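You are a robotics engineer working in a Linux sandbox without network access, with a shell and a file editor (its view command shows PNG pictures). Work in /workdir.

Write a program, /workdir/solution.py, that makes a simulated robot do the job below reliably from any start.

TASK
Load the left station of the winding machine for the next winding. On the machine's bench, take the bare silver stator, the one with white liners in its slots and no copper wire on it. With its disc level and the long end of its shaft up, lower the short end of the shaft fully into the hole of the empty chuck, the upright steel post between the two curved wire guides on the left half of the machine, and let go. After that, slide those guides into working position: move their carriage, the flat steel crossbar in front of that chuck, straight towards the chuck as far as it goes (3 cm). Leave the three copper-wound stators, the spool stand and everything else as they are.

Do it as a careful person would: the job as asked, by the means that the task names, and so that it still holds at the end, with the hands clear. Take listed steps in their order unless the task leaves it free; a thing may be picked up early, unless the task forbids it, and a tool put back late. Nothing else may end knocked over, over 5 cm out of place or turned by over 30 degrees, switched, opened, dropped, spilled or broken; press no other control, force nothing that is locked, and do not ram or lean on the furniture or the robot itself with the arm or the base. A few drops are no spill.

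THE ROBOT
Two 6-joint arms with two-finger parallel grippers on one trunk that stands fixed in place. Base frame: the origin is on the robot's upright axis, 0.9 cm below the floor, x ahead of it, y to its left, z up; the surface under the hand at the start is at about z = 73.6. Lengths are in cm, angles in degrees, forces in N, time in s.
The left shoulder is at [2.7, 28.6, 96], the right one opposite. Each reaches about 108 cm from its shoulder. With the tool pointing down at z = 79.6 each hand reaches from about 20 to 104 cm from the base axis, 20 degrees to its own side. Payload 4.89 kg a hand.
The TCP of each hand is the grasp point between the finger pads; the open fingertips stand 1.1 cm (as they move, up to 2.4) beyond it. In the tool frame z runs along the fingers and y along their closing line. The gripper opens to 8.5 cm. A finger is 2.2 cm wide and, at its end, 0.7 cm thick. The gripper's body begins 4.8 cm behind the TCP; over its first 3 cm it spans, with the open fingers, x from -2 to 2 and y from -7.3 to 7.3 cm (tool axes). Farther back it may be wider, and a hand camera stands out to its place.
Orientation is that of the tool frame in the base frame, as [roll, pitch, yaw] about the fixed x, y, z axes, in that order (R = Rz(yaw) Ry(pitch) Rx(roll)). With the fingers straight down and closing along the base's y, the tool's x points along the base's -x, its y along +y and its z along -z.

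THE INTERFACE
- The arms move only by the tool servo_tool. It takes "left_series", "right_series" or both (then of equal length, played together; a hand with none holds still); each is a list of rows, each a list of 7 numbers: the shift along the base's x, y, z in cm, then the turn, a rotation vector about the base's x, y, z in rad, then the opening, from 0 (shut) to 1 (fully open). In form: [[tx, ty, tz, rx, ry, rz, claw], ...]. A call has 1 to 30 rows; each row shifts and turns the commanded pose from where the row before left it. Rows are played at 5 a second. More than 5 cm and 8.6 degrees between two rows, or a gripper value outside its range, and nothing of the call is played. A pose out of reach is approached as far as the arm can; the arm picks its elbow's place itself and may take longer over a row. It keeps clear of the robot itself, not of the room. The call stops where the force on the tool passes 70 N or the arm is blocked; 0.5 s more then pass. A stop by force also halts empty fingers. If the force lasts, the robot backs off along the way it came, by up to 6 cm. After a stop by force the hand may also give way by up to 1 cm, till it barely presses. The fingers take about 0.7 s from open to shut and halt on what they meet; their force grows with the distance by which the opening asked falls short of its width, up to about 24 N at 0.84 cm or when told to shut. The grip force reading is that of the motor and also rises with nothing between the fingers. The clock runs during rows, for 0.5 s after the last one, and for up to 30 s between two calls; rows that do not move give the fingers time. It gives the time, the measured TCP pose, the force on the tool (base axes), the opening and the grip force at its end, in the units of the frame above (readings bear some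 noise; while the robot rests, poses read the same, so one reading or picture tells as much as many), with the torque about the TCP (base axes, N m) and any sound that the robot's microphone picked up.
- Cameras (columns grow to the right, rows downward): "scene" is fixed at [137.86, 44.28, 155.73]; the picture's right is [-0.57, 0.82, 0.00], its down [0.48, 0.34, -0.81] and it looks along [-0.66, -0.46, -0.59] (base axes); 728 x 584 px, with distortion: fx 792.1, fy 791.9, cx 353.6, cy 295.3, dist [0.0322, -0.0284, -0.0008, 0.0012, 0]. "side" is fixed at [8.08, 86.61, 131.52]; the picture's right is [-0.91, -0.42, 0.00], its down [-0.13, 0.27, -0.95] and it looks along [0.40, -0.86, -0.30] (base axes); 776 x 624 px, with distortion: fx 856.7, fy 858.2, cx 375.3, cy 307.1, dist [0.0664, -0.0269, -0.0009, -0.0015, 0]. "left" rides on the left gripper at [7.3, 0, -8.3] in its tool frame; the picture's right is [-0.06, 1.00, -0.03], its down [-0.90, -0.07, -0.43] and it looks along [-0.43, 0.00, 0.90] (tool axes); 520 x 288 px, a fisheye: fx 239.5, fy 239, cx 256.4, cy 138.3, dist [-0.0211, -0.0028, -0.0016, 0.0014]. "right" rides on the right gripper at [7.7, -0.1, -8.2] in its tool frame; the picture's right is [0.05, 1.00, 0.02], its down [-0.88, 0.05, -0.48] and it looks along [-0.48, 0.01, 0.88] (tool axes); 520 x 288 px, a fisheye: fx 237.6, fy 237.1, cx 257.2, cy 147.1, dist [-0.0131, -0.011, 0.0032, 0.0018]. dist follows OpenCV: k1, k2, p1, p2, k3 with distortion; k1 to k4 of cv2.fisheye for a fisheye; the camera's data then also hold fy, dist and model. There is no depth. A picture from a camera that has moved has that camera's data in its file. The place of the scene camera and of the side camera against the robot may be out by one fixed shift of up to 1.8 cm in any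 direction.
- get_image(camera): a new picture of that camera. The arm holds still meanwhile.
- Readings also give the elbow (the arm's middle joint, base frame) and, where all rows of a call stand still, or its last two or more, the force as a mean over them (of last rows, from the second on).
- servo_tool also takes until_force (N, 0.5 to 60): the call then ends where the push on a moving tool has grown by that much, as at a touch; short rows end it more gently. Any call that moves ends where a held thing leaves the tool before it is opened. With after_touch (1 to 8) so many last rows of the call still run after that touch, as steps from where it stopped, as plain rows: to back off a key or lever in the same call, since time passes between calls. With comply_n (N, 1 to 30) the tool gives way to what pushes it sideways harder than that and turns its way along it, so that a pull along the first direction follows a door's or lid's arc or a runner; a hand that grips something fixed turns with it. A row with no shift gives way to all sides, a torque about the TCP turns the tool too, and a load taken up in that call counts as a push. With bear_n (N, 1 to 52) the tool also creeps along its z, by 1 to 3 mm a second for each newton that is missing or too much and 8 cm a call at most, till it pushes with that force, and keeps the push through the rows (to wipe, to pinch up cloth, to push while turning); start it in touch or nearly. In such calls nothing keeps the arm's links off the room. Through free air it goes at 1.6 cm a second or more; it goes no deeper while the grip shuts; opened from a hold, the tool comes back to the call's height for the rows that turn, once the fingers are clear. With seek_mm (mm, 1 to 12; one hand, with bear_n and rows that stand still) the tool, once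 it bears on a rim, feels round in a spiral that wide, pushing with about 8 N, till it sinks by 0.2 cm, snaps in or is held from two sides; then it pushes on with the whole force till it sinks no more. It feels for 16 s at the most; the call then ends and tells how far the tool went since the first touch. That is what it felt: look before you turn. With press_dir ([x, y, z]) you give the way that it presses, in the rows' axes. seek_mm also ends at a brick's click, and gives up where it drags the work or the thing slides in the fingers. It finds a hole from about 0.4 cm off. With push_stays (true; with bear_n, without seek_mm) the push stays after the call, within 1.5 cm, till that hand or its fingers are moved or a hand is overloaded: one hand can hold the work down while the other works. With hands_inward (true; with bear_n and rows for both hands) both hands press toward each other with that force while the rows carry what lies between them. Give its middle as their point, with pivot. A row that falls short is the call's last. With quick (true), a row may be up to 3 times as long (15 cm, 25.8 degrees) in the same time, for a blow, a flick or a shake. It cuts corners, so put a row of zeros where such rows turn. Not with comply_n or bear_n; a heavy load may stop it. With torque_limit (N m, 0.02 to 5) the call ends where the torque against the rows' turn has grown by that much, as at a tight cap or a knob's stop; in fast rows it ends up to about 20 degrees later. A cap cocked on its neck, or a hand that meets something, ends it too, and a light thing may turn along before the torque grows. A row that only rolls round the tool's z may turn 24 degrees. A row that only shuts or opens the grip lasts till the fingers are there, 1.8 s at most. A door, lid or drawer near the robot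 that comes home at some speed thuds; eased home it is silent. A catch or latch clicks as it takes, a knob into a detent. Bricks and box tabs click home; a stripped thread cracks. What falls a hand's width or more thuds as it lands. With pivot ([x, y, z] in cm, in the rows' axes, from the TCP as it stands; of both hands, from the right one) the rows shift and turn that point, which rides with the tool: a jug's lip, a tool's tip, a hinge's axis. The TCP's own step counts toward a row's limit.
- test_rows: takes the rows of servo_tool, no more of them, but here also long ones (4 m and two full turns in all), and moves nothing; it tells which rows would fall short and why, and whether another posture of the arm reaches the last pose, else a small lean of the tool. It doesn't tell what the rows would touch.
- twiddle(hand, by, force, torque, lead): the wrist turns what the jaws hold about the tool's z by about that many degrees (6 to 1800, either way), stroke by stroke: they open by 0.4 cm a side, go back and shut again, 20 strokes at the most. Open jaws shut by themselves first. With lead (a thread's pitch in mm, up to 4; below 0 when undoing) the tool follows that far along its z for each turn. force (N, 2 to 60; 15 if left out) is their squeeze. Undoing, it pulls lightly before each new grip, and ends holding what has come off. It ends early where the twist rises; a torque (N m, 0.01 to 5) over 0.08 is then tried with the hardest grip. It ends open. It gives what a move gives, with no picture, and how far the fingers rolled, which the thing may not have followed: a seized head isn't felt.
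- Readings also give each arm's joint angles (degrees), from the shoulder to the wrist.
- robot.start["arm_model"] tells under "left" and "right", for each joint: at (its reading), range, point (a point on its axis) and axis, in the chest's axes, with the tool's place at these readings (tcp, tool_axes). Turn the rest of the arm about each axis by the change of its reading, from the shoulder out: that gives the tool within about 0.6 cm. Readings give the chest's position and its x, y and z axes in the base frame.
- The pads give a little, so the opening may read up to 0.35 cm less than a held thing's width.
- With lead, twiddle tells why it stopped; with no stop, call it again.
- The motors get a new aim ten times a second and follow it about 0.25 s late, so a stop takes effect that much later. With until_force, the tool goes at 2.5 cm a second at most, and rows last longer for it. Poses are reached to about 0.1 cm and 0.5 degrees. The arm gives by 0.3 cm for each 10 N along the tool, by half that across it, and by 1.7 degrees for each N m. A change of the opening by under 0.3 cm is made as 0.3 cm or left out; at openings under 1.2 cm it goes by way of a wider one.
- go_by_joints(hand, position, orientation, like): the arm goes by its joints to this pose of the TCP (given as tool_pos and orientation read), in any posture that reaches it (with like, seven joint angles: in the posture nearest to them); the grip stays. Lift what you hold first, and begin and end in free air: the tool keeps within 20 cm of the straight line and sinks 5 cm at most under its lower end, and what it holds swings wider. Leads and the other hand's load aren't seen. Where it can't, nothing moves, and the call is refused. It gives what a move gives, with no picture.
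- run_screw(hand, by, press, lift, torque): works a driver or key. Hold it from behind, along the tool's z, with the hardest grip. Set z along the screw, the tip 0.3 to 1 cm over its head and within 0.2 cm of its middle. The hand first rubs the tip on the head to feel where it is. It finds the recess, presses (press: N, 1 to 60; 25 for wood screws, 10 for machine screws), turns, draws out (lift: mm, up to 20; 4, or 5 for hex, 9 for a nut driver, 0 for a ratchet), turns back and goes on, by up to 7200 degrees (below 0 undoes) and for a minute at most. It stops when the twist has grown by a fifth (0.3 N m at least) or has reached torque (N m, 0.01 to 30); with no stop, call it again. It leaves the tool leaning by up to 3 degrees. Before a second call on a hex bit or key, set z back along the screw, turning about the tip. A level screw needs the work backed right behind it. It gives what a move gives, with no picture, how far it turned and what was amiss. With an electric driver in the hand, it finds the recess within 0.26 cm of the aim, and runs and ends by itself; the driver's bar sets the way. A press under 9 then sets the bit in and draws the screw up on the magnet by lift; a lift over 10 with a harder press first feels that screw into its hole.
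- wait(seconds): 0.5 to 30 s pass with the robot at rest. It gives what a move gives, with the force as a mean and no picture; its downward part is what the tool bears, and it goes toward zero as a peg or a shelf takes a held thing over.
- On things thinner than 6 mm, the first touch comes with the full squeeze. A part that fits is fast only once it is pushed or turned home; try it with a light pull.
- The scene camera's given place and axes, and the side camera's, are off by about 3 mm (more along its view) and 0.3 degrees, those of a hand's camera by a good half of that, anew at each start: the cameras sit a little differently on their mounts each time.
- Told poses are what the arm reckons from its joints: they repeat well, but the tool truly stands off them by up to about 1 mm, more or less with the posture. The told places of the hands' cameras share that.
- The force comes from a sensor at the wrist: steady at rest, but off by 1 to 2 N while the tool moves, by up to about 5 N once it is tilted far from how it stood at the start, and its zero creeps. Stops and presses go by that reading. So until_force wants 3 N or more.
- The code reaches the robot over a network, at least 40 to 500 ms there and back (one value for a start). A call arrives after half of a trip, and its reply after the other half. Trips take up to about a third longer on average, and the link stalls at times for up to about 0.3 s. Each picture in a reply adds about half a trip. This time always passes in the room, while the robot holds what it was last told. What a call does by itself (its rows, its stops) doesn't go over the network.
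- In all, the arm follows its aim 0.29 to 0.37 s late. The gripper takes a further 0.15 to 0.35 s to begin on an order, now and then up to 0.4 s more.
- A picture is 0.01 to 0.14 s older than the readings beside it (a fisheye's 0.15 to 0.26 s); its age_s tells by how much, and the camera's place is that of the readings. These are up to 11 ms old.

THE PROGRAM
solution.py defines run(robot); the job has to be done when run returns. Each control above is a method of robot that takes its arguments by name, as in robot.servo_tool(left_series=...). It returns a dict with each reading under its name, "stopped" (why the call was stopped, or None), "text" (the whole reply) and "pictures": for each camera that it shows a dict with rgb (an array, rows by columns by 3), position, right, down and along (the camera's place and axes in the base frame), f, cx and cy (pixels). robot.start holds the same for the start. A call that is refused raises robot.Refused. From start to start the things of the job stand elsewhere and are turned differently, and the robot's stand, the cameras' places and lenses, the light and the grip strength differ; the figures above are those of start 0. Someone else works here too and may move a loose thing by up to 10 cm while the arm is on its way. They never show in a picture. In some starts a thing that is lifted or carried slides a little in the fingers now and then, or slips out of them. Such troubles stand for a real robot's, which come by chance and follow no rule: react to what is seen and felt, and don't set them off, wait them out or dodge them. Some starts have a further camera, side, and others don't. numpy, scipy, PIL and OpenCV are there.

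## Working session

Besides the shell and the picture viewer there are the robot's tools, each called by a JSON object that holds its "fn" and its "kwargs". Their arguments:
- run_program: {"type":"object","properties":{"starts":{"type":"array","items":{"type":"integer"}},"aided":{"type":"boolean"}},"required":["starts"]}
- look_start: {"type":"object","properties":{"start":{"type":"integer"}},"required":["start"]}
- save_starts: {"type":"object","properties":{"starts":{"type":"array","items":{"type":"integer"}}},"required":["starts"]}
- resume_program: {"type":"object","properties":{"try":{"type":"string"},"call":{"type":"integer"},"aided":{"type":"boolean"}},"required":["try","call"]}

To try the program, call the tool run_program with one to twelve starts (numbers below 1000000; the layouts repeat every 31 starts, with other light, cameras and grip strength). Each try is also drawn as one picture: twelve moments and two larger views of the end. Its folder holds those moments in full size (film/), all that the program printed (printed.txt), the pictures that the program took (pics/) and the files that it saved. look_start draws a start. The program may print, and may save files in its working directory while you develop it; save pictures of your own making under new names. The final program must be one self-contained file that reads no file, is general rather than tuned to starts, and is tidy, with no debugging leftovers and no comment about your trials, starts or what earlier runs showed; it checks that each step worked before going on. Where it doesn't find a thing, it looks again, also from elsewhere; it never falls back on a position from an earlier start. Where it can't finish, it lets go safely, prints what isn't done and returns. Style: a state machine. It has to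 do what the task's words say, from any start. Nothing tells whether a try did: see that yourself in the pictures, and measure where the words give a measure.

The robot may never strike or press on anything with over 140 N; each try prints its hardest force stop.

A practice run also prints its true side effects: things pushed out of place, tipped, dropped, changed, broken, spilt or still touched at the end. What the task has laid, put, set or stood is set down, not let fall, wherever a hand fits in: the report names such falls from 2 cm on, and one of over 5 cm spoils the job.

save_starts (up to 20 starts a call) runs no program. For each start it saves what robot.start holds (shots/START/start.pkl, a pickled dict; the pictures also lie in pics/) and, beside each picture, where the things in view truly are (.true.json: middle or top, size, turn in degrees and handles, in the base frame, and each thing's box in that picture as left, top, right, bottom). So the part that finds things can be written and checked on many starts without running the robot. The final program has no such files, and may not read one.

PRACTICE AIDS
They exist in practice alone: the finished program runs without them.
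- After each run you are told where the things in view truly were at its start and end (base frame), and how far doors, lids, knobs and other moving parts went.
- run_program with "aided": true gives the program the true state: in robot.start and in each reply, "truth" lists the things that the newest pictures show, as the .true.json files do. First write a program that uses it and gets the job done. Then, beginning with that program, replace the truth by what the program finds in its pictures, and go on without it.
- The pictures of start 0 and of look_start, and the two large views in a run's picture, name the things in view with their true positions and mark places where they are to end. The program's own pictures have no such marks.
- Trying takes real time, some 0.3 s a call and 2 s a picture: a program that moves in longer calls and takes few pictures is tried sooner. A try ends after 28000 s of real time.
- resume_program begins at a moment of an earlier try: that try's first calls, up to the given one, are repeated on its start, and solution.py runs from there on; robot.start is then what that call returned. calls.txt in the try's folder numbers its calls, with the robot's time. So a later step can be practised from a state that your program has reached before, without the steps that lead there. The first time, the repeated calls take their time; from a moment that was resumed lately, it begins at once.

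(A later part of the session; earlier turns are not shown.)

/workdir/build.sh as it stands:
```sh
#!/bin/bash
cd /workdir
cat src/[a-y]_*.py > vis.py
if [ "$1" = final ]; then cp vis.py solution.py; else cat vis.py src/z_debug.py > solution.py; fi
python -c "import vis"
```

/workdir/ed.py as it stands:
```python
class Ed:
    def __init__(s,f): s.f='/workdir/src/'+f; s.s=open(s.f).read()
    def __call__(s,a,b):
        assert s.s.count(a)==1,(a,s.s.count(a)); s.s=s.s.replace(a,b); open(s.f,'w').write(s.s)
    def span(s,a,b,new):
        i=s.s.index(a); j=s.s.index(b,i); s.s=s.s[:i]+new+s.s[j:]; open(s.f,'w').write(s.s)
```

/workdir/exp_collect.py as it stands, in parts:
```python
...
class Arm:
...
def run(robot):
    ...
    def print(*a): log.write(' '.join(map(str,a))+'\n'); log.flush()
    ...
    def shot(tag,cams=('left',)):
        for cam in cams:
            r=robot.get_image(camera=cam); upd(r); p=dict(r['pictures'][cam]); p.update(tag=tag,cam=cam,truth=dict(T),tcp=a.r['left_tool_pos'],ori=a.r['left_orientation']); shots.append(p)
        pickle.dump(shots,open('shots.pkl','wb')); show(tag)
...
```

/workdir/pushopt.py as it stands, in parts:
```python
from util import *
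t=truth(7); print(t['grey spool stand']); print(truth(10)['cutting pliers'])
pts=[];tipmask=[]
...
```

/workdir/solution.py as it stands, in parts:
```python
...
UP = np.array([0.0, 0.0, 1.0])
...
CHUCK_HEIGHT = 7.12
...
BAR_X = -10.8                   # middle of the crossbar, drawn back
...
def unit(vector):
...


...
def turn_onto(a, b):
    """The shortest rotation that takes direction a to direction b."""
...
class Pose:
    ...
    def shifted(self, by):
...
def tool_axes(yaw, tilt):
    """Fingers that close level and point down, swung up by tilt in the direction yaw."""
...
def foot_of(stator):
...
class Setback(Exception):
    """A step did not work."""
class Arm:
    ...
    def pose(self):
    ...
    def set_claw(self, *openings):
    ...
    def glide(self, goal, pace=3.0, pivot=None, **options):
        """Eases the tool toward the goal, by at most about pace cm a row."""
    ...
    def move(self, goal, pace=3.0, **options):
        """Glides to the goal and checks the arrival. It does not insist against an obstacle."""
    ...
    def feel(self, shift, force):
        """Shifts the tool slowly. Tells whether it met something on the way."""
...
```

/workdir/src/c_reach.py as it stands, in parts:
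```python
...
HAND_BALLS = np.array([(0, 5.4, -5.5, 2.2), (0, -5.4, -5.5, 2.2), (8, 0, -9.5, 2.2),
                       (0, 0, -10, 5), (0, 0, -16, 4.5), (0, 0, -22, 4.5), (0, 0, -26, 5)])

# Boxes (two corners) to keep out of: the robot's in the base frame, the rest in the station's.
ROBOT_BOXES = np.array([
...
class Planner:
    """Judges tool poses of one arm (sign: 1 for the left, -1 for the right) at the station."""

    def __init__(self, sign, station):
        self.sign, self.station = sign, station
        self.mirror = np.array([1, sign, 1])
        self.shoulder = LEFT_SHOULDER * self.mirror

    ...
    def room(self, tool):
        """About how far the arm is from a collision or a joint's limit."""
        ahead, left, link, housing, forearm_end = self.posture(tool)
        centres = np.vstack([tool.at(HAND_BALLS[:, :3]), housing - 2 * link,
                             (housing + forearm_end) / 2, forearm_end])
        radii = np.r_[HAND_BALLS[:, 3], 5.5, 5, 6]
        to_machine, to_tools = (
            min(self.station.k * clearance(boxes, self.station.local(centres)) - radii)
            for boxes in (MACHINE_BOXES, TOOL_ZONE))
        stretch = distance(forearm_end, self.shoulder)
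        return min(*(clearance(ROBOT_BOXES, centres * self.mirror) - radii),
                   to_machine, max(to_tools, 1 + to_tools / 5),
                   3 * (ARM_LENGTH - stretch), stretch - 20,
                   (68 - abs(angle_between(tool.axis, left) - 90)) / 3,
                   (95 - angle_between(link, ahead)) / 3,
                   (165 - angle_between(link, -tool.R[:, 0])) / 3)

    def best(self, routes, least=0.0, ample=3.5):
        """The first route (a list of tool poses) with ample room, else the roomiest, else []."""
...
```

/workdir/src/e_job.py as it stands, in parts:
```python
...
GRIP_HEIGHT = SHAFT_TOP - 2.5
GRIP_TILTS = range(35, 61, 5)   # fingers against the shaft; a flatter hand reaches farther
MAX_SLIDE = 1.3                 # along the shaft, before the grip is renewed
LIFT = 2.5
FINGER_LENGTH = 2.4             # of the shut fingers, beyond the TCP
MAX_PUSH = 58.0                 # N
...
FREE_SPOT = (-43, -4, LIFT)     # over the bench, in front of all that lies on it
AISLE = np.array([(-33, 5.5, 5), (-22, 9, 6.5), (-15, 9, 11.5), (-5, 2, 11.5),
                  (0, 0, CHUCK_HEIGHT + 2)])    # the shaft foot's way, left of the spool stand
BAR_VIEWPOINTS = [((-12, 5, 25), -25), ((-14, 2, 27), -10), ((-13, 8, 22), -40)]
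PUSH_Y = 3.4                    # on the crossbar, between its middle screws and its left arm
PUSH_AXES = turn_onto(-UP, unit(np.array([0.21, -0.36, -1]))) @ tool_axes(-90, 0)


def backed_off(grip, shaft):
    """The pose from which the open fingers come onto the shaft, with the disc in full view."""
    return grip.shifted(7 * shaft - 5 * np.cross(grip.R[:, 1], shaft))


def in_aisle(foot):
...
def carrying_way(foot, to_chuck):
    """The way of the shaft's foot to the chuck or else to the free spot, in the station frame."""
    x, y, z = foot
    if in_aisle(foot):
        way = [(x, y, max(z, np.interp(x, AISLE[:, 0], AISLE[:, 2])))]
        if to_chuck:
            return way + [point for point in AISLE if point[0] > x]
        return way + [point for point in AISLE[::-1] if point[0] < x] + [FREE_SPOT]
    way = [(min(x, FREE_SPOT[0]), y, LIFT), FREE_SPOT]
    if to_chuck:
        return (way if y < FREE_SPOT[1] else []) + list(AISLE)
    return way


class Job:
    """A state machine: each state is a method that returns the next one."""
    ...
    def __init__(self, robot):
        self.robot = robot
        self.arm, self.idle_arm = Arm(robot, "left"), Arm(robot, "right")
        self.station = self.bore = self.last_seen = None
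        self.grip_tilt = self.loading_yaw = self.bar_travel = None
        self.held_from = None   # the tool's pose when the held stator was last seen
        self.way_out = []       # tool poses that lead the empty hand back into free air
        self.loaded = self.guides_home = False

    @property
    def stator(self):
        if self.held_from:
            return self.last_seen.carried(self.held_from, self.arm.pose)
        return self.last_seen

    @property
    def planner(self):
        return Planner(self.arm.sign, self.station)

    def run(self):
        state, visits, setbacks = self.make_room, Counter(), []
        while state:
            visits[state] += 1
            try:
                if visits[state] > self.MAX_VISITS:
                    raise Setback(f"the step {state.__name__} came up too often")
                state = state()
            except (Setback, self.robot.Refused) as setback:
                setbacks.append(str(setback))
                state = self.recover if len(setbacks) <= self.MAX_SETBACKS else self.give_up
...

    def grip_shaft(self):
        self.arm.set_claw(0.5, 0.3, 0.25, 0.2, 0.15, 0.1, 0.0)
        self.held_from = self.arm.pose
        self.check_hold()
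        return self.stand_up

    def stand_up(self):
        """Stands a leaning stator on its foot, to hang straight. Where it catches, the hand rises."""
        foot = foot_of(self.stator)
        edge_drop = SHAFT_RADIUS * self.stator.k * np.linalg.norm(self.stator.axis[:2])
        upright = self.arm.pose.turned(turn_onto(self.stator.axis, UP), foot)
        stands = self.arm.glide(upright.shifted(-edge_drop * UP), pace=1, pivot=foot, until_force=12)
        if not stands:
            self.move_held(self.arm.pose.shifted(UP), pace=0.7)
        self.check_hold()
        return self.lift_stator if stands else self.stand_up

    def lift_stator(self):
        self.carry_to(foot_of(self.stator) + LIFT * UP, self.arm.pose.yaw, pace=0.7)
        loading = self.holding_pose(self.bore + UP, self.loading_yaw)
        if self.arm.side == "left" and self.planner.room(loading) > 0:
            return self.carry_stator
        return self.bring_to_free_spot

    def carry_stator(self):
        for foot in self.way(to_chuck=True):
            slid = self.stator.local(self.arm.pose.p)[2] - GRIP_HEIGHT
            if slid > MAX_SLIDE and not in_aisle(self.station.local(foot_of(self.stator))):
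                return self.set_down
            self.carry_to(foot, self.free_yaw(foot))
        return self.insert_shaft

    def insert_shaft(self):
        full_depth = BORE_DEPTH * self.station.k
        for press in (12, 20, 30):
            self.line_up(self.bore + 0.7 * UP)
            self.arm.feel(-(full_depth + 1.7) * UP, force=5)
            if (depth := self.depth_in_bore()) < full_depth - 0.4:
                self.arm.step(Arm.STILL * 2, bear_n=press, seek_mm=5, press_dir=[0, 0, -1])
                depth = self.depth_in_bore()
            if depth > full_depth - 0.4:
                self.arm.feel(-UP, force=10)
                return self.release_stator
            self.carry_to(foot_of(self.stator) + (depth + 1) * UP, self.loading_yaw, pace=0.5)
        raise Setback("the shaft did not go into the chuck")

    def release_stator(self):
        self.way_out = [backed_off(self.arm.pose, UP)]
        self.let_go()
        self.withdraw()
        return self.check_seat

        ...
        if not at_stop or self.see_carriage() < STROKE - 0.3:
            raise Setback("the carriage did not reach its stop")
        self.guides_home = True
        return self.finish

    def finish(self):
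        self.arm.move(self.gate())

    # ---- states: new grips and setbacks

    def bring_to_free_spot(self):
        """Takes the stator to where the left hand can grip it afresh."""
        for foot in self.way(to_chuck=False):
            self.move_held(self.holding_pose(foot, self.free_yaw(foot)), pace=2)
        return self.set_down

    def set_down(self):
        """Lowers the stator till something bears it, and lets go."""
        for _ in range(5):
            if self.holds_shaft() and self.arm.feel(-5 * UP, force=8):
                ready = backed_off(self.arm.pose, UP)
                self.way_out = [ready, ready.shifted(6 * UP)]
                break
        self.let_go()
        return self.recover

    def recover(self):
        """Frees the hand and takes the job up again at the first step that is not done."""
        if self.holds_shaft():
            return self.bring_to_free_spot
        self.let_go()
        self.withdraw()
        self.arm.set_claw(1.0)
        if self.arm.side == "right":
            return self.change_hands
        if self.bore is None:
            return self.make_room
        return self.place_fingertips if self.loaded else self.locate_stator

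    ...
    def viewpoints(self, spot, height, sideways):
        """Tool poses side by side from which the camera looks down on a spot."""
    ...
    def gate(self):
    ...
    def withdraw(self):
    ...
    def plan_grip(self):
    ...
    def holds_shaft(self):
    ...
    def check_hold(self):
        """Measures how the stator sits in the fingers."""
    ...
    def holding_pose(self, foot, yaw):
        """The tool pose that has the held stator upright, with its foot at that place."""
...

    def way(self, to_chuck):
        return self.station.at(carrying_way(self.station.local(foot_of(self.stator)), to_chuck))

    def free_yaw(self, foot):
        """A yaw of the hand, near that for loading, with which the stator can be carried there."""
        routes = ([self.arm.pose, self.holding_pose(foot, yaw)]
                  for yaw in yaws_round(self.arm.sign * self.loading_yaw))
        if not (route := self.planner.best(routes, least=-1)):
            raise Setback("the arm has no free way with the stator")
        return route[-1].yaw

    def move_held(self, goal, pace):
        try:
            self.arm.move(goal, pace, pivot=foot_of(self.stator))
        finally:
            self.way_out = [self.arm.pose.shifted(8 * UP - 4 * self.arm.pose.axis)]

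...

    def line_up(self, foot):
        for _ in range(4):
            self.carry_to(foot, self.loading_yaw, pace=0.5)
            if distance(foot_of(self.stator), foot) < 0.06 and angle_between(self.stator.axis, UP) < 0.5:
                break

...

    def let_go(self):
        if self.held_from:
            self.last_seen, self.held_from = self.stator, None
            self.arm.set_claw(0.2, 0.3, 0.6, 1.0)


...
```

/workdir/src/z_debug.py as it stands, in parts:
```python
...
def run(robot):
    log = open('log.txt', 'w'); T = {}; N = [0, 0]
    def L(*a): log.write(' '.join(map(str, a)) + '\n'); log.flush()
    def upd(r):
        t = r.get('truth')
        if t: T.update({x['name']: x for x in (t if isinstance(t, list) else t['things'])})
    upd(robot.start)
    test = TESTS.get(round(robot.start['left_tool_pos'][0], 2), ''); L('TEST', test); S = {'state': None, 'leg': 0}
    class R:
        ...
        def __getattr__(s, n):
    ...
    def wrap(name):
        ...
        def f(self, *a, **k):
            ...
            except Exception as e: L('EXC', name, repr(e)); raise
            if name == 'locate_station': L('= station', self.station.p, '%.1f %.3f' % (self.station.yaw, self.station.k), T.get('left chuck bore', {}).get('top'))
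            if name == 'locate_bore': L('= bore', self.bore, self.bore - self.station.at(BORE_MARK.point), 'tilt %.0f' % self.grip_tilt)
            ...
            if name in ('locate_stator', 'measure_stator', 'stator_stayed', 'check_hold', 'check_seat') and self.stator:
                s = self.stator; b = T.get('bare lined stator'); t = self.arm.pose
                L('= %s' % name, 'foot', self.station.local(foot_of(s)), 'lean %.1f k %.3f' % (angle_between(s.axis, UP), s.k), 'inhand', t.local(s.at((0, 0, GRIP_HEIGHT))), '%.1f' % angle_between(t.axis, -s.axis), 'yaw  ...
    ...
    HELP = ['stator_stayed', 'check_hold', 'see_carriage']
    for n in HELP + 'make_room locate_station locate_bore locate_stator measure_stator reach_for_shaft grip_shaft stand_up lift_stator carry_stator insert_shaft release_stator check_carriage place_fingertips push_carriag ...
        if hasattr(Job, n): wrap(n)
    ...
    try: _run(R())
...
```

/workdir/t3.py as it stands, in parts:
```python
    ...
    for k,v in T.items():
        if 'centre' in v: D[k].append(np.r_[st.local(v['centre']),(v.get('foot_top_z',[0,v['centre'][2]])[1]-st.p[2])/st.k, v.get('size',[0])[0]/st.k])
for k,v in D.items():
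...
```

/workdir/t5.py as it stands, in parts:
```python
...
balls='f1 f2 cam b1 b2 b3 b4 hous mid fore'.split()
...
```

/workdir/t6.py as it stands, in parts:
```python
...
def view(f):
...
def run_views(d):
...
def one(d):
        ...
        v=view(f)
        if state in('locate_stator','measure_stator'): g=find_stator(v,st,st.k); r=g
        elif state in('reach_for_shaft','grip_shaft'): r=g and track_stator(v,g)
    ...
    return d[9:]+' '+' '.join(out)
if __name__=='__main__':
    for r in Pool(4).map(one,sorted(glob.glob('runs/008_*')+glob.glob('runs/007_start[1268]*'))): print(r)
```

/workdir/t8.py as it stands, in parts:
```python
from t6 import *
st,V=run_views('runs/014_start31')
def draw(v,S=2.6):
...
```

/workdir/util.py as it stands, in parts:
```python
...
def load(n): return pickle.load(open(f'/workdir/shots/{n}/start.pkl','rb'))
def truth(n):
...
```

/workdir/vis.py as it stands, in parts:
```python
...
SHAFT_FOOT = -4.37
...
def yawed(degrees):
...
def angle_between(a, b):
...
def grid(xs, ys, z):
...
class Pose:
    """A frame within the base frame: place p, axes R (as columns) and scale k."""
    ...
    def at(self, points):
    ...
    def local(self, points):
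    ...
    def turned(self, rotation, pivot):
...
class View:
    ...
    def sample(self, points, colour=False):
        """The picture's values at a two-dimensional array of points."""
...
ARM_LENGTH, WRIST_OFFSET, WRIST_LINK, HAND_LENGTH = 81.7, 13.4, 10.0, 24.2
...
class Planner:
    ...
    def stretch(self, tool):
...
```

View /tmp/m.png

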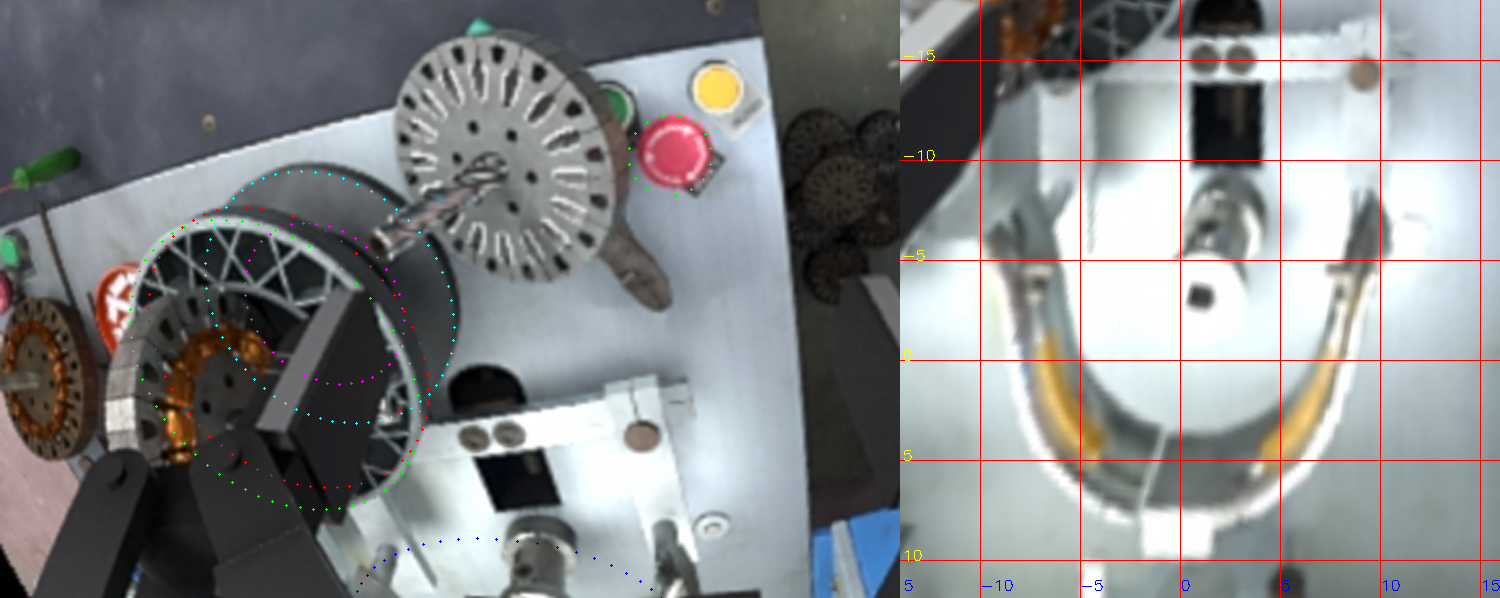

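View /tmp/m2.png

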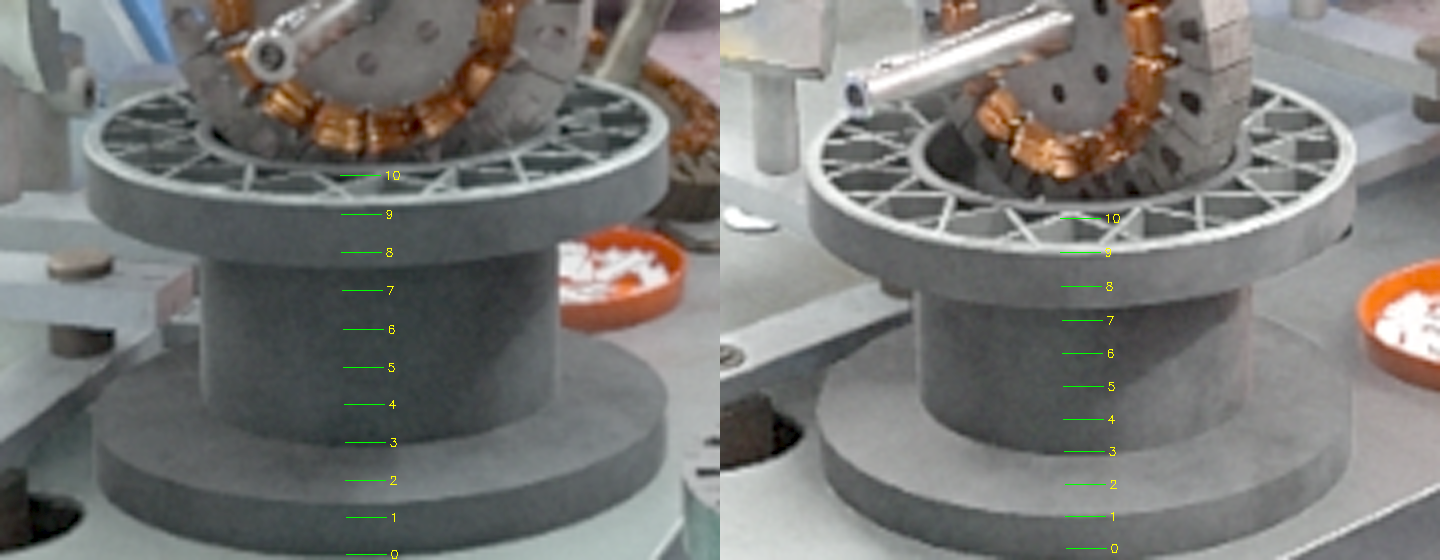

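```bash
cd /workdir && cp -r src src_v1 && python - <<'E'
from t6 import *
A={}
for n in range(20):
    T=truth(n); b=T.get('left chuck bore'); s=T.get('bare lined stator')
    if not b or not s: continue
    k=s['size'][0]/12.06; st=Pose([*b['top'][:2],s['foot_top_z'][0]],yawed(b['yaw']+90),k)
    for m in ('grey spool stand','left emergency stop','left start button','wound stator','cutting pliers'):
        if m in T: A.setdefault(m,[]).append(np.r_[st.local(T[m]['centre']),np.array(T[m].get('size',[0,0,0]))/k])
for m,v in A.items(): print(m,len(v),np.min(v,0).round(1),np.max(v,0).round(1))
st,V=run_views('runs/014_start31'); v=view([x for x in V if x[1]=='measure_stator'][-3][2])
xs=np.arange(-18,-2,.04); ys=np.arange(-4,14,.04)
b=v.sample(st.at(grid(xs,ys,3.6)),True).astype(np.uint8)[...,::-1].copy()
for g in range(-16,14,2):
    cv2.line(b,(0,int((g+18)*25)),(600,int((g+18)*25)),(0,0,255),1); cv2.line(b,(int((g+4)*25),0),(int((g+4)*25),600),(0,0,255),1); cv2.putText(b,str(g),(2,int((g+18)*25)),0,.5,(0,255,255)); cv2.putText(b,str(g),(int((g+4)*25),390),0,.5,(255,0,0))
cv2.imwrite('/tmp/m.png',b)
E
```

```text
wound stator 15 [-20.9  -5.3  13.3  12.1  12.1  12.1] [-20.7  -5.   13.5  12.1  12.1  12.2]
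grey spool stand 9 [-20.7  -7.7   4.7  16.1  16.1   9.5] [-20.5  -7.5   4.8  16.2  16.2   9.6]
left emergency stop 6 [-25.7  13.1   1.8   0.    0.    0. ] [-25.5  13.4   2.    0.    0.    0. ]
left start button 5 [-28.2  10.2   0.9   0.    0.    0. ] [-28.   10.5   1.    0.    0.    0. ]
cutting pliers 3 [-22.7   4.9   0.5  18.3   4.    1.1] [-20.1   9.7   0.5  18.8   4.1   1.1]
```

View /tmp/m.png

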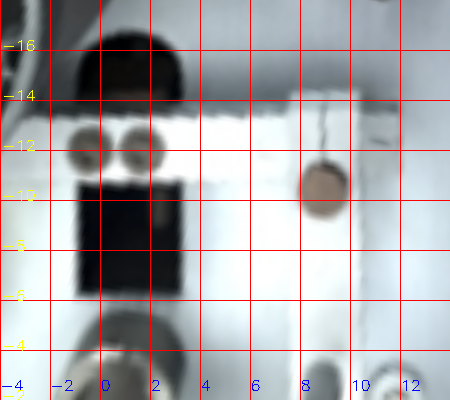

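```bash
cd /workdir && python - <<'E'
from ed import Ed
e=Ed('e_job.py')
e("""MAX_SLIDE = 1.3                 # along the shaft, before the grip is renewed
LIFT = 2.5
""","""MAX_SLIDE = 0.8                 # along the shaft, before the grip is renewed
LIFT = 2.5                      # of the shaft's foot over the bench and the tools on it
LOOSE = 0.25                    # the claw's opening that just frees the shaft
""")
e.span("AISLE = np.array(","BAR_VIEWPOINTS","")
e("""PUSH_AXES = turn_onto(-UP, unit(np.array([0.21, -0.36, -1]))) @ tool_axes(-90, 0)
""","""PUSH_AXES = turn_onto(-UP, unit(np.array([0.21, -0.36, -1]))) @ tool_axes(-90, 0)

# The way of the shaft's foot. The disc passes between the spool stand's flanges, so that it
# never hangs over the emergency stop, and then rises between the wire guides.
AISLE = np.array([(-33, 2.5, LIFT), (-23.5, 4.7, LIFT), (-16.2, 6.7, LIFT),
                  (-12.5, 5.6, 8), (-7, 1.6, 9.3), (0, 0, CHUCK_HEIGHT + 1.7)])
""")
e("""        way = [(x, y, max(z, np.interp(x, AISLE[:, 0], AISLE[:, 2])))]
""","""        middle, height = (np.interp(x, AISLE[:, 0], AISLE[:, i]) for i in (1, 2))
        way = [(x, middle, np.clip(z, LIFT, height)) if x < BAR_X else (x, y, max(z, height))]
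""")
e("""        self.held_from = None   # the tool's pose when the held stator was last seen
""","""        self.held_from = None   # the tool's pose when the held stator was last seen
        self.slide_limit = MAX_SLIDE
""")
e("""    @property
    def planner(self):
        return Planner(self.arm.sign, self.station)
""","""    @property
    def foot(self):
        \"\"\"The place of the shaft's foot in the station frame.\"\"\"
        return self.station.local(foot_of(self.stator))

    @property
    def slide(self):
        return self.stator.local(self.arm.pose.p)[2] - GRIP_HEIGHT

    @property
    def planner(self):
        return Planner(self.arm.sign, self.station, is_open=not self.held_from)
""")
e.span("    def grip_shaft(self):","    def stand_up","""    def grip_shaft(self):
        self.arm.set_claw(0.3, 0.25, 0.2, 0.15, 0.1, 0.0)
        self.held_from, self.slide_limit = self.arm.pose, MAX_SLIDE
        self.check_hold()
        return self.stand_up

""")
e("            self.move_held(self.arm.pose.shifted(UP), pace=0.7)\n","            self.arm.move(self.arm.pose.shifted(UP), pace=0.7)\n")
e.span("    def lift_stator(self):","    def insert_shaft","""    def lift_stator(self):
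        x, y, z = self.foot
        self.carry_to(self.station.at((x, y, max(LIFT, z + 1))), self.arm.pose.yaw, pace=0.7)
        if self.slide > self.slide_limit:
            return self.renew_grip
        loading = self.holding_pose(self.bore + UP, self.loading_yaw)
        if self.arm.side == "left" and self.planner.room(loading) > 0:
            return self.carry_stator
        return self.bring_to_free_spot

    def carry_stator(self):
        \"\"\"Close over the bench the hand feels its way. The hold is checked after each leg.\"\"\"
        for point in carrying_way(self.foot, to_chuck=True):
            foot, slide = self.station.at(point), self.slide
            if point[2] > LIFT + 1:
                self.carry_to(foot, self.free_yaw(foot))
                continue
            goal = self.holding_pose(foot, self.free_yaw(foot))
            arrived = self.arm.glide(goal, pivot=foot_of(self.stator), until_force=8)
            self.check_hold()
            if self.slide > self.slide_limit:
                return self.renew_grip
            if not arrived and self.slide > slide + 0.1:
                return self.carry_stator
            if not arrived:
                raise Setback("the stator met something on its way")
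        return self.insert_shaft

""")
e("""    # ---- states: new grips and setbacks

""","""    # ---- states: new grips and setbacks

    def renew_grip(self):
        \"\"\"Rests the stator on its foot. On the bare bench, the fingers then slide back down.\"\"\"
        self.carry_to(foot_of(self.stator), self.arm.pose.yaw, pace=1)
        rests = self.arm.feel(-4 * UP, force=8)
        self.check_hold()
        if not rests or abs(self.foot[2]) > 0.55:
            self.slide_limit = self.slide + 0.5
            return self.lift_stator
        self.let_go(LOOSE)
        grip = Pose(self.stator.at((0, 0, GRIP_HEIGHT)), self.arm.pose.R)
        self.arm.move(grip, pace=1, until_force=6)
        return self.grip_shaft

""")
e("""        for foot in self.way(to_chuck=False):
            self.move_held(self.holding_pose(foot, self.free_yaw(foot)), pace=2)
""","""        for foot in self.station.at(carrying_way(self.foot, to_chuck=False)):
            self.move_foot(foot, self.free_yaw(foot), pace=1.5)
""")
e.span("        for _ in range(5):\n            if self.holds_shaft()","    def recover","""        for _ in range(5):
            if self.holds_shaft() and self.arm.feel(-5 * UP, force=8):
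                break
        self.let_go(LOOSE)
        return self.recover

""")
e("""            return self.bring_to_free_spot
        self.let_go()
""","""            return self.bring_to_free_spot
        self.let_go(LOOSE)
""")
e("""        self.way_out = [backed_off(self.arm.pose, UP)]
        self.let_go()
        self.withdraw()
""","""        self.let_go(1.0)
        self.withdraw()
""")
e.span("    def way(self, to_chuck):","    def free_yaw","")
e("self.planner.best(routes, least=-1)","self.planner.best(routes, least=-1, ample=1.5)")
e.span("    def move_held(self","    def line_up","""    def move_foot(self, foot, yaw, pace):
        self.arm.move(self.holding_pose(foot, yaw), pace, pivot=foot_of(self.stator))

    def carry_to(self, foot, yaw, pace=2.0):
        self.move_foot(foot, yaw, pace)
        self.check_hold()

""")
e.span("    def let_go(self):","\n\ndef run","""    def let_go(self, opening):
        if self.held_from:
            self.last_seen, self.held_from = self.stator, None
            self.arm.set_claw(0.2, LOOSE, opening)
            self.way_out = [backed_off(self.arm.pose, UP)]
""")
e=Ed('c_reach.py')
e("""(0, 0, -22, 4.5), (0, 0, -26, 5)])
""","""(0, 0, -22, 4.5), (0, 0, -26, 5)])
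OPEN_FINGER_BALLS = np.array([(0, 4.5, -0.5, 1.2), (0, -4.5, -0.5, 1.2)])
""")
e("""    def __init__(self, sign, station):
        self.sign, self.station = sign, station
""","""    def __init__(self, sign, station, is_open):
        self.sign, self.station = sign, station
        self.balls = np.vstack([HAND_BALLS, OPEN_FINGER_BALLS]) if is_open else HAND_BALLS
""")
e("tool.at(HAND_BALLS[:, :3])","tool.at(self.balls[:, :3])"); e("np.r_[HAND_BALLS[:, 3]","np.r_[self.balls[:, 3]")
e=Ed('z_debug.py'); e("grip_shaft stand_up","grip_shaft renew_grip stand_up")
E
./build.sh; python -m pyflakes solution.py 2>/dev/null | head; cat t5.py | head -50
```

```text
from util import *
from t1 import tstation
import vis,inspect
from vis import *
src=inspect.getsource(vis.spare_room).replace('return min(','return np.array((').rstrip()+')'
ns=dict(vars(vis)); exec(src,ns); terms=ns['spare_room']
balls='f1 f2 cam b1 b2 b3 b4 hous mid fore'.split()
names=['R'+b for b in balls]+['M'+b for b in balls]+['far','near','sing','link','j7']
st=tstation(truth(10))
for c in ((-50,-46),(-41,-46)):
  for a in range(0,360,45):
    s=Pose(st.at((*c,4.37)),np.eye(3),st.k); n=np.array([np.sin(.454)*np.cos(np.radians(a)),np.sin(.454)*np.sin(np.radians(a)),np.cos(.454)])
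    s=s.turned(turn_onto(UP,n),foot_of(s)).shifted(.3*UP); res=[]
    for yaw in range(-180,180,10):
        grip=Pose(s.at((0,0,GRIP_HEIGHT)),turn_onto(UP,s.axis)@tool_axes(yaw,35)); ready=backed_off(grip,s.axis); up=grip.turned(turn_onto(s.axis,UP),foot_of(s))
        t=np.array([terms(p,st) for p in (ready.shifted(6*UP),ready,grip,up)]); i,j=np.unravel_index(t.argmin(),t.shape); res.append((round(t.min(),1),yaw,'argu'[i]+':'+names[j]))
    print(c,a,*['%.1f@%d %s |'%r for r in sorted(res,reverse=True)[:3]])
```

```bash
cd /workdir && python - <<'E'
from ed import Ed
e=Ed('e_job.py')
e("LOOSE = 0.25                    #","LOOSE = 0.3                     #")
e("self.arm.set_claw(0.3, 0.25, 0.2, 0.15, 0.1, 0.0)","self.arm.set_claw(LOOSE, 0.25, 0.2, 0.15, 0.1, 0.0)")
e("""        self.let_go(1.0)
        self.withdraw()
""","""        self.let_go(1.0)
""")
e("""            self.way_out = [backed_off(self.arm.pose, UP)]
""","""            clear = backed_off(self.arm.pose, UP)
            self.way_out = [clear, clear.shifted(6 * UP)]
""")
E
./build.sh; cat > t9.py <<'E'
from t6 import *
import types
def tst(n):
    T=truth(n); b=T['left chuck bore']; s=T['bare lined stator']; return Pose([*b['top'][:2],s['foot_top_z'][0]],yawed(b['yaw']+90),s['size'][0]/12.06)
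def job(n):
    r=types.SimpleNamespace(start=dict(load(n))); j=Job(r); st=j.station=tst(n); j.bore=st.at((0,0,CHUCK_HEIGHT)); j.loading_yaw=st.yaw-30
    place=st.at((0,0,CHUCK_HEIGHT+GRIP_HEIGHT-SHAFT_FOOT+1))
    j.grip_tilt=min(GRIP_TILTS,key=lambda t:max(j.planner.stretch(Pose(place,tool_axes(j.loading_yaw,t))),ARM_LENGTH-2)); return j
def put(j,p): j.arm.reading['left_tool_pos']=p.p; j.arm.reading['left_orientation']=Rotation.from_matrix(p.R).as_euler('xyz',degrees=True)
def one(n):
    j=job(n); st=j.station; out=['%d tilt %d'%(n,j.grip_tilt)]
    for c in ((-52,-15),(-36,-10),(-28,3.7),(-23.5,4.7),(-19,6),(-15,6.5)):
        row=[]
        for a in (None,0,90,180,270):
            s=Pose(st.at((*c,4.37)),np.eye(3),st.k)
            if a is not None: s=s.turned(turn_onto(UP,yawed(a+st.yaw)@[.438,0,.899]),foot_of(s)).shifted(.3*UP)
            j.last_seen=s; j.held_from=None; put(j,j.gate()); v=j.viewpoints(s.p,19,[5,-5,0])
            if not v: row.append('noview'); continue
            put(j,v[-1]); r=j.plan_grip()
            if not r: row.append('NONE'); continue
            t='%d/%d:%.1f'%(r[-1].yaw,round(angle_between(r[-1].axis,-UP)),min(map(j.planner.room,r[1:])))
            put(j,r[-2]); j.held_from=j.arm.pose; put(j,r[-1].shifted(2.5*UP)); ys=[]
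            try:
                for f in st.at(carrying_way(j.foot,True)): y=j.free_yaw(f); put(j,j.holding_pose(f,y)); ys.append(round(y-j.loading_yaw))
            except Setback: ys.append('X')
            row.append(t+(str(ys).replace(' ','') if any(ys) else ''))
        out.append('  %s '%(c,)+' '.join(row))
    return '\n'.join(out)
if __name__=='__main__':
    for r in Pool(4).map(one,[0,2,3,14]): print(r)
E
cat build.sh; python t9.py
```

```text
#!/bin/bash
cd /workdir
cat src/[a-y]_*.py > vis.py
if [ "$1" = final ]; then cp vis.py solution.py; else cat vis.py src/z_debug.py > solution.py; fi
python -c "import vis"
0 tilt 35
  (-52, -15) -73/35:5.5[-10,0,0,0,-10,0,0,0] -62/35:5.3[-10,0,0,0,-10,0,0,0] -63/35:4.1[-10,0,0,0,-10,0,0,0] -125/35:4.5[-10,0,0,0,-10,0,0,0] -74/35:4.1[-10,0,0,0,-10,0,0,0]
  (-36, -10) -31/35:4.1[0,0,0,0,-10,0,0,0] -10/35:1.3[0,0,0,0,-10,0,0,0] -20/35:4.0[0,0,0,0,-10,0,0,0] -52/35:2.8[0,0,0,0,-10,0,0,0] -42/35:3.4[0,0,0,0,-10,0,0,0]
  (-28, 3.7) -79/35:3.0[0,0,-10,0,0,0] -88/35:2.0[0,0,-10,0,0,0] -57/35:1.8[0,0,-10,0,0,0] -79/35:3.1[0,0,-10,0,0,0] -50/35:1.2[0,0,-10,0,0,0]
  (-23.5, 4.7) -86/35:2.9[0,0,-10,0,0,0] -85/35:2.0[0,0,-10,0,0,0] -85/20:2.7[0,0,-10,0,0,0] -77/35:2.1[0,-10,0,0,0] NONE
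  (-19, 6) -93/35:4.0[0,-10,0,0,0] -73/48:1.8[0,-10,0,0,0] -92/20:3.8[-10,-10,0,0,0] -74/35:2.0[0,-10,0,0,0] -95/35:0.2[0,-10,0,0,0]
  (-15, 6.5) -82/35:2.9[-10,0,0,0] 8/35:0.6[40,0,0,0] -51/35:1.6[-10,0,0,0] -62/35:2.1[-10,0,0,0] -113/35:1.0[-10,0,0,0]
2 tilt 35
  (-52, -15) -134/35:6.6[-70,-30,0,0,-10,0,0,0] -112/35:4.5[-70,-30,0,0,-10,0,0,0] 96/35:2.6[110,80,20,0,-10,0,0,0] 173/35:1.5[-70,-30,0,0,-10,0,0,0] -115/35:5.5[-70,-30,0,0,-10,0,0,0]
  (-36, -10) -46/35:2.9[-20,-30,0,0,-10,0,0,0] -5/35:1.3[-20,-30,0,0,-10,0,0,0] 74/35:1.7[80,80,20,0,-10,0,0,0] -128/20:1.6[0,0,0,0,-10,0,0,0] -38/35:3.5[-20,-30,0,0,-10,0,0,0]
  (-28, 3.7) -70/35:2.8[0,0,-10,0,0,0] -79/35:2.1[0,0,-10,0,0,0] -58/35:2.2[0,0,-10,0,0,0] -91/20:1.9[0,0,-10,0,0,0] -41/35:1.0[0,0,-10,0,0,0]
  (-23.5, 4.7) -86/35:3.0[0,0,-10,0,0,0] -86/35:2.0[0,0,-10,0,0,0] -85/20:3.0[0,0,-10,0,0,0] -87/35:2.2[0,0,-10,0,0,0] NONE
  (-19, 6) -83/35:3.7[0,-10,0,0,0] -63/35:1.7[0,-10,0,0,0] -92/20:3.9[-10,-10,0,0,0] -64/35:2.2[0,-10,0,0,0] -85/48:0.1[0,-10,0,0,0]
  (-15, 6.5) -71/35:3.1[-10,0,0,0] 8/35:0.6[40,0,0,0] -70/20:2.9 -62/35:2.2[-10,0,0,0] -103/35:0.9[-10,0,0,0]
3 tilt 55
  (-52, -15) -75/55:6.1[-20,0,0,0,0,0,0,0] -64/55:4.6[-20,0,0,0,0,0,0,0] -65/35:4.4[-10,0,0,0,-10,0,0,'X'] -107/55:4.5[-20,0,0,0,0,0,0,0] -96/55:3.9[-20,0,0,0,0,0,0,0]
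  (-36, -10) -52/55:3.7 -11/55:1.7 -21/55:3.8 -73/55:2.7 -53/55:3.7
  (-28, 3.7) -79/55:2.8 -88/55:2.4 -58/55:1.8 -70/55:2.8 -50/55:1.1
  (-23.5, 4.7) -76/55:2.8 -85/55:2.4 -85/20:3.3[0,-10,0,'X'] -97/55:2.4 NONE
  (-19, 6) -74/55:2.8 -73/55:2.6 -132/35:1.8[0,0,0,0,'X'] -114/55:2.6 -95/55:0.2
  (-15, 6.5) -62/55:2.8[-10,0,0,0] -41/55:1.9[-10,0,0,0] -50/35:2.2[-10,0,0,'X'] -102/55:2.2[-10,0,0,0] -93/55:0.5[-10,0,0,0]
14 tilt 35
  (-52, -15) -81/35:4.2[-40,0,0,0,-10,0,0,0] -69/35:3.6[-40,0,0,0,-10,0,0,0] -130/35:4.2[-40,0,0,0,-10,0,0,0] -143/35:4.4[-40,0,0,0,-10,0,0,0] -71/35:4.0[-40,0,0,0,-10,0,0,0]
  (-36, -10) -33/35:4.1[0,0,0,0,-10,0,0,0] 7/35:1.9[0,0,0,0,-10,0,0,0] -42/35:3.5[0,0,0,0,-10,0,0,0] -65/35:2.6[0,0,0,0,-10,0,0,0] -34/35:3.8[0,0,0,0,-10,0,0,0]
  (-28, 3.7) -67/35:3.2[0,0,-10,0,0,0] -76/35:2.5[0,0,-10,0,0,0] -45/35:1.9[0,0,-10,0,0,0] -68/35:3.3[0,0,-10,0,0,0] -38/35:1.0[0,0,-10,0,0,0]
  (-23.5, 4.7) -73/35:3.4[0,-10,0,0,0] -82/35:2.5[0,-10,0,0,0] -52/35:1.5[0,-10,0,0,0] -64/35:2.6[0,0,-10,0,0,0] NONE
  (-19, 6) -70/35:3.7 -59/35:2.4 -48/35:1.7 -61/35:2.6 -82/48:0.1
  (-15, 6.5) -68/35:4.0[-10,0,0,0] -27/48:1.7[-10,0,0,0] -36/35:2.1[-10,0,0,0] -59/35:2.7[-10,0,0,0] -99/35:0.9[-10,0,0,0]
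```

```bash
cd /workdir && python - <<'E'
from ed import Ed
e=Ed('e_job.py')
e("for least in (1.5, 0.0):","for least in (1.5, -1.0 if in_aisle(self.foot) else 0.0):")
E
./build.sh
```

```text
(no output)
```

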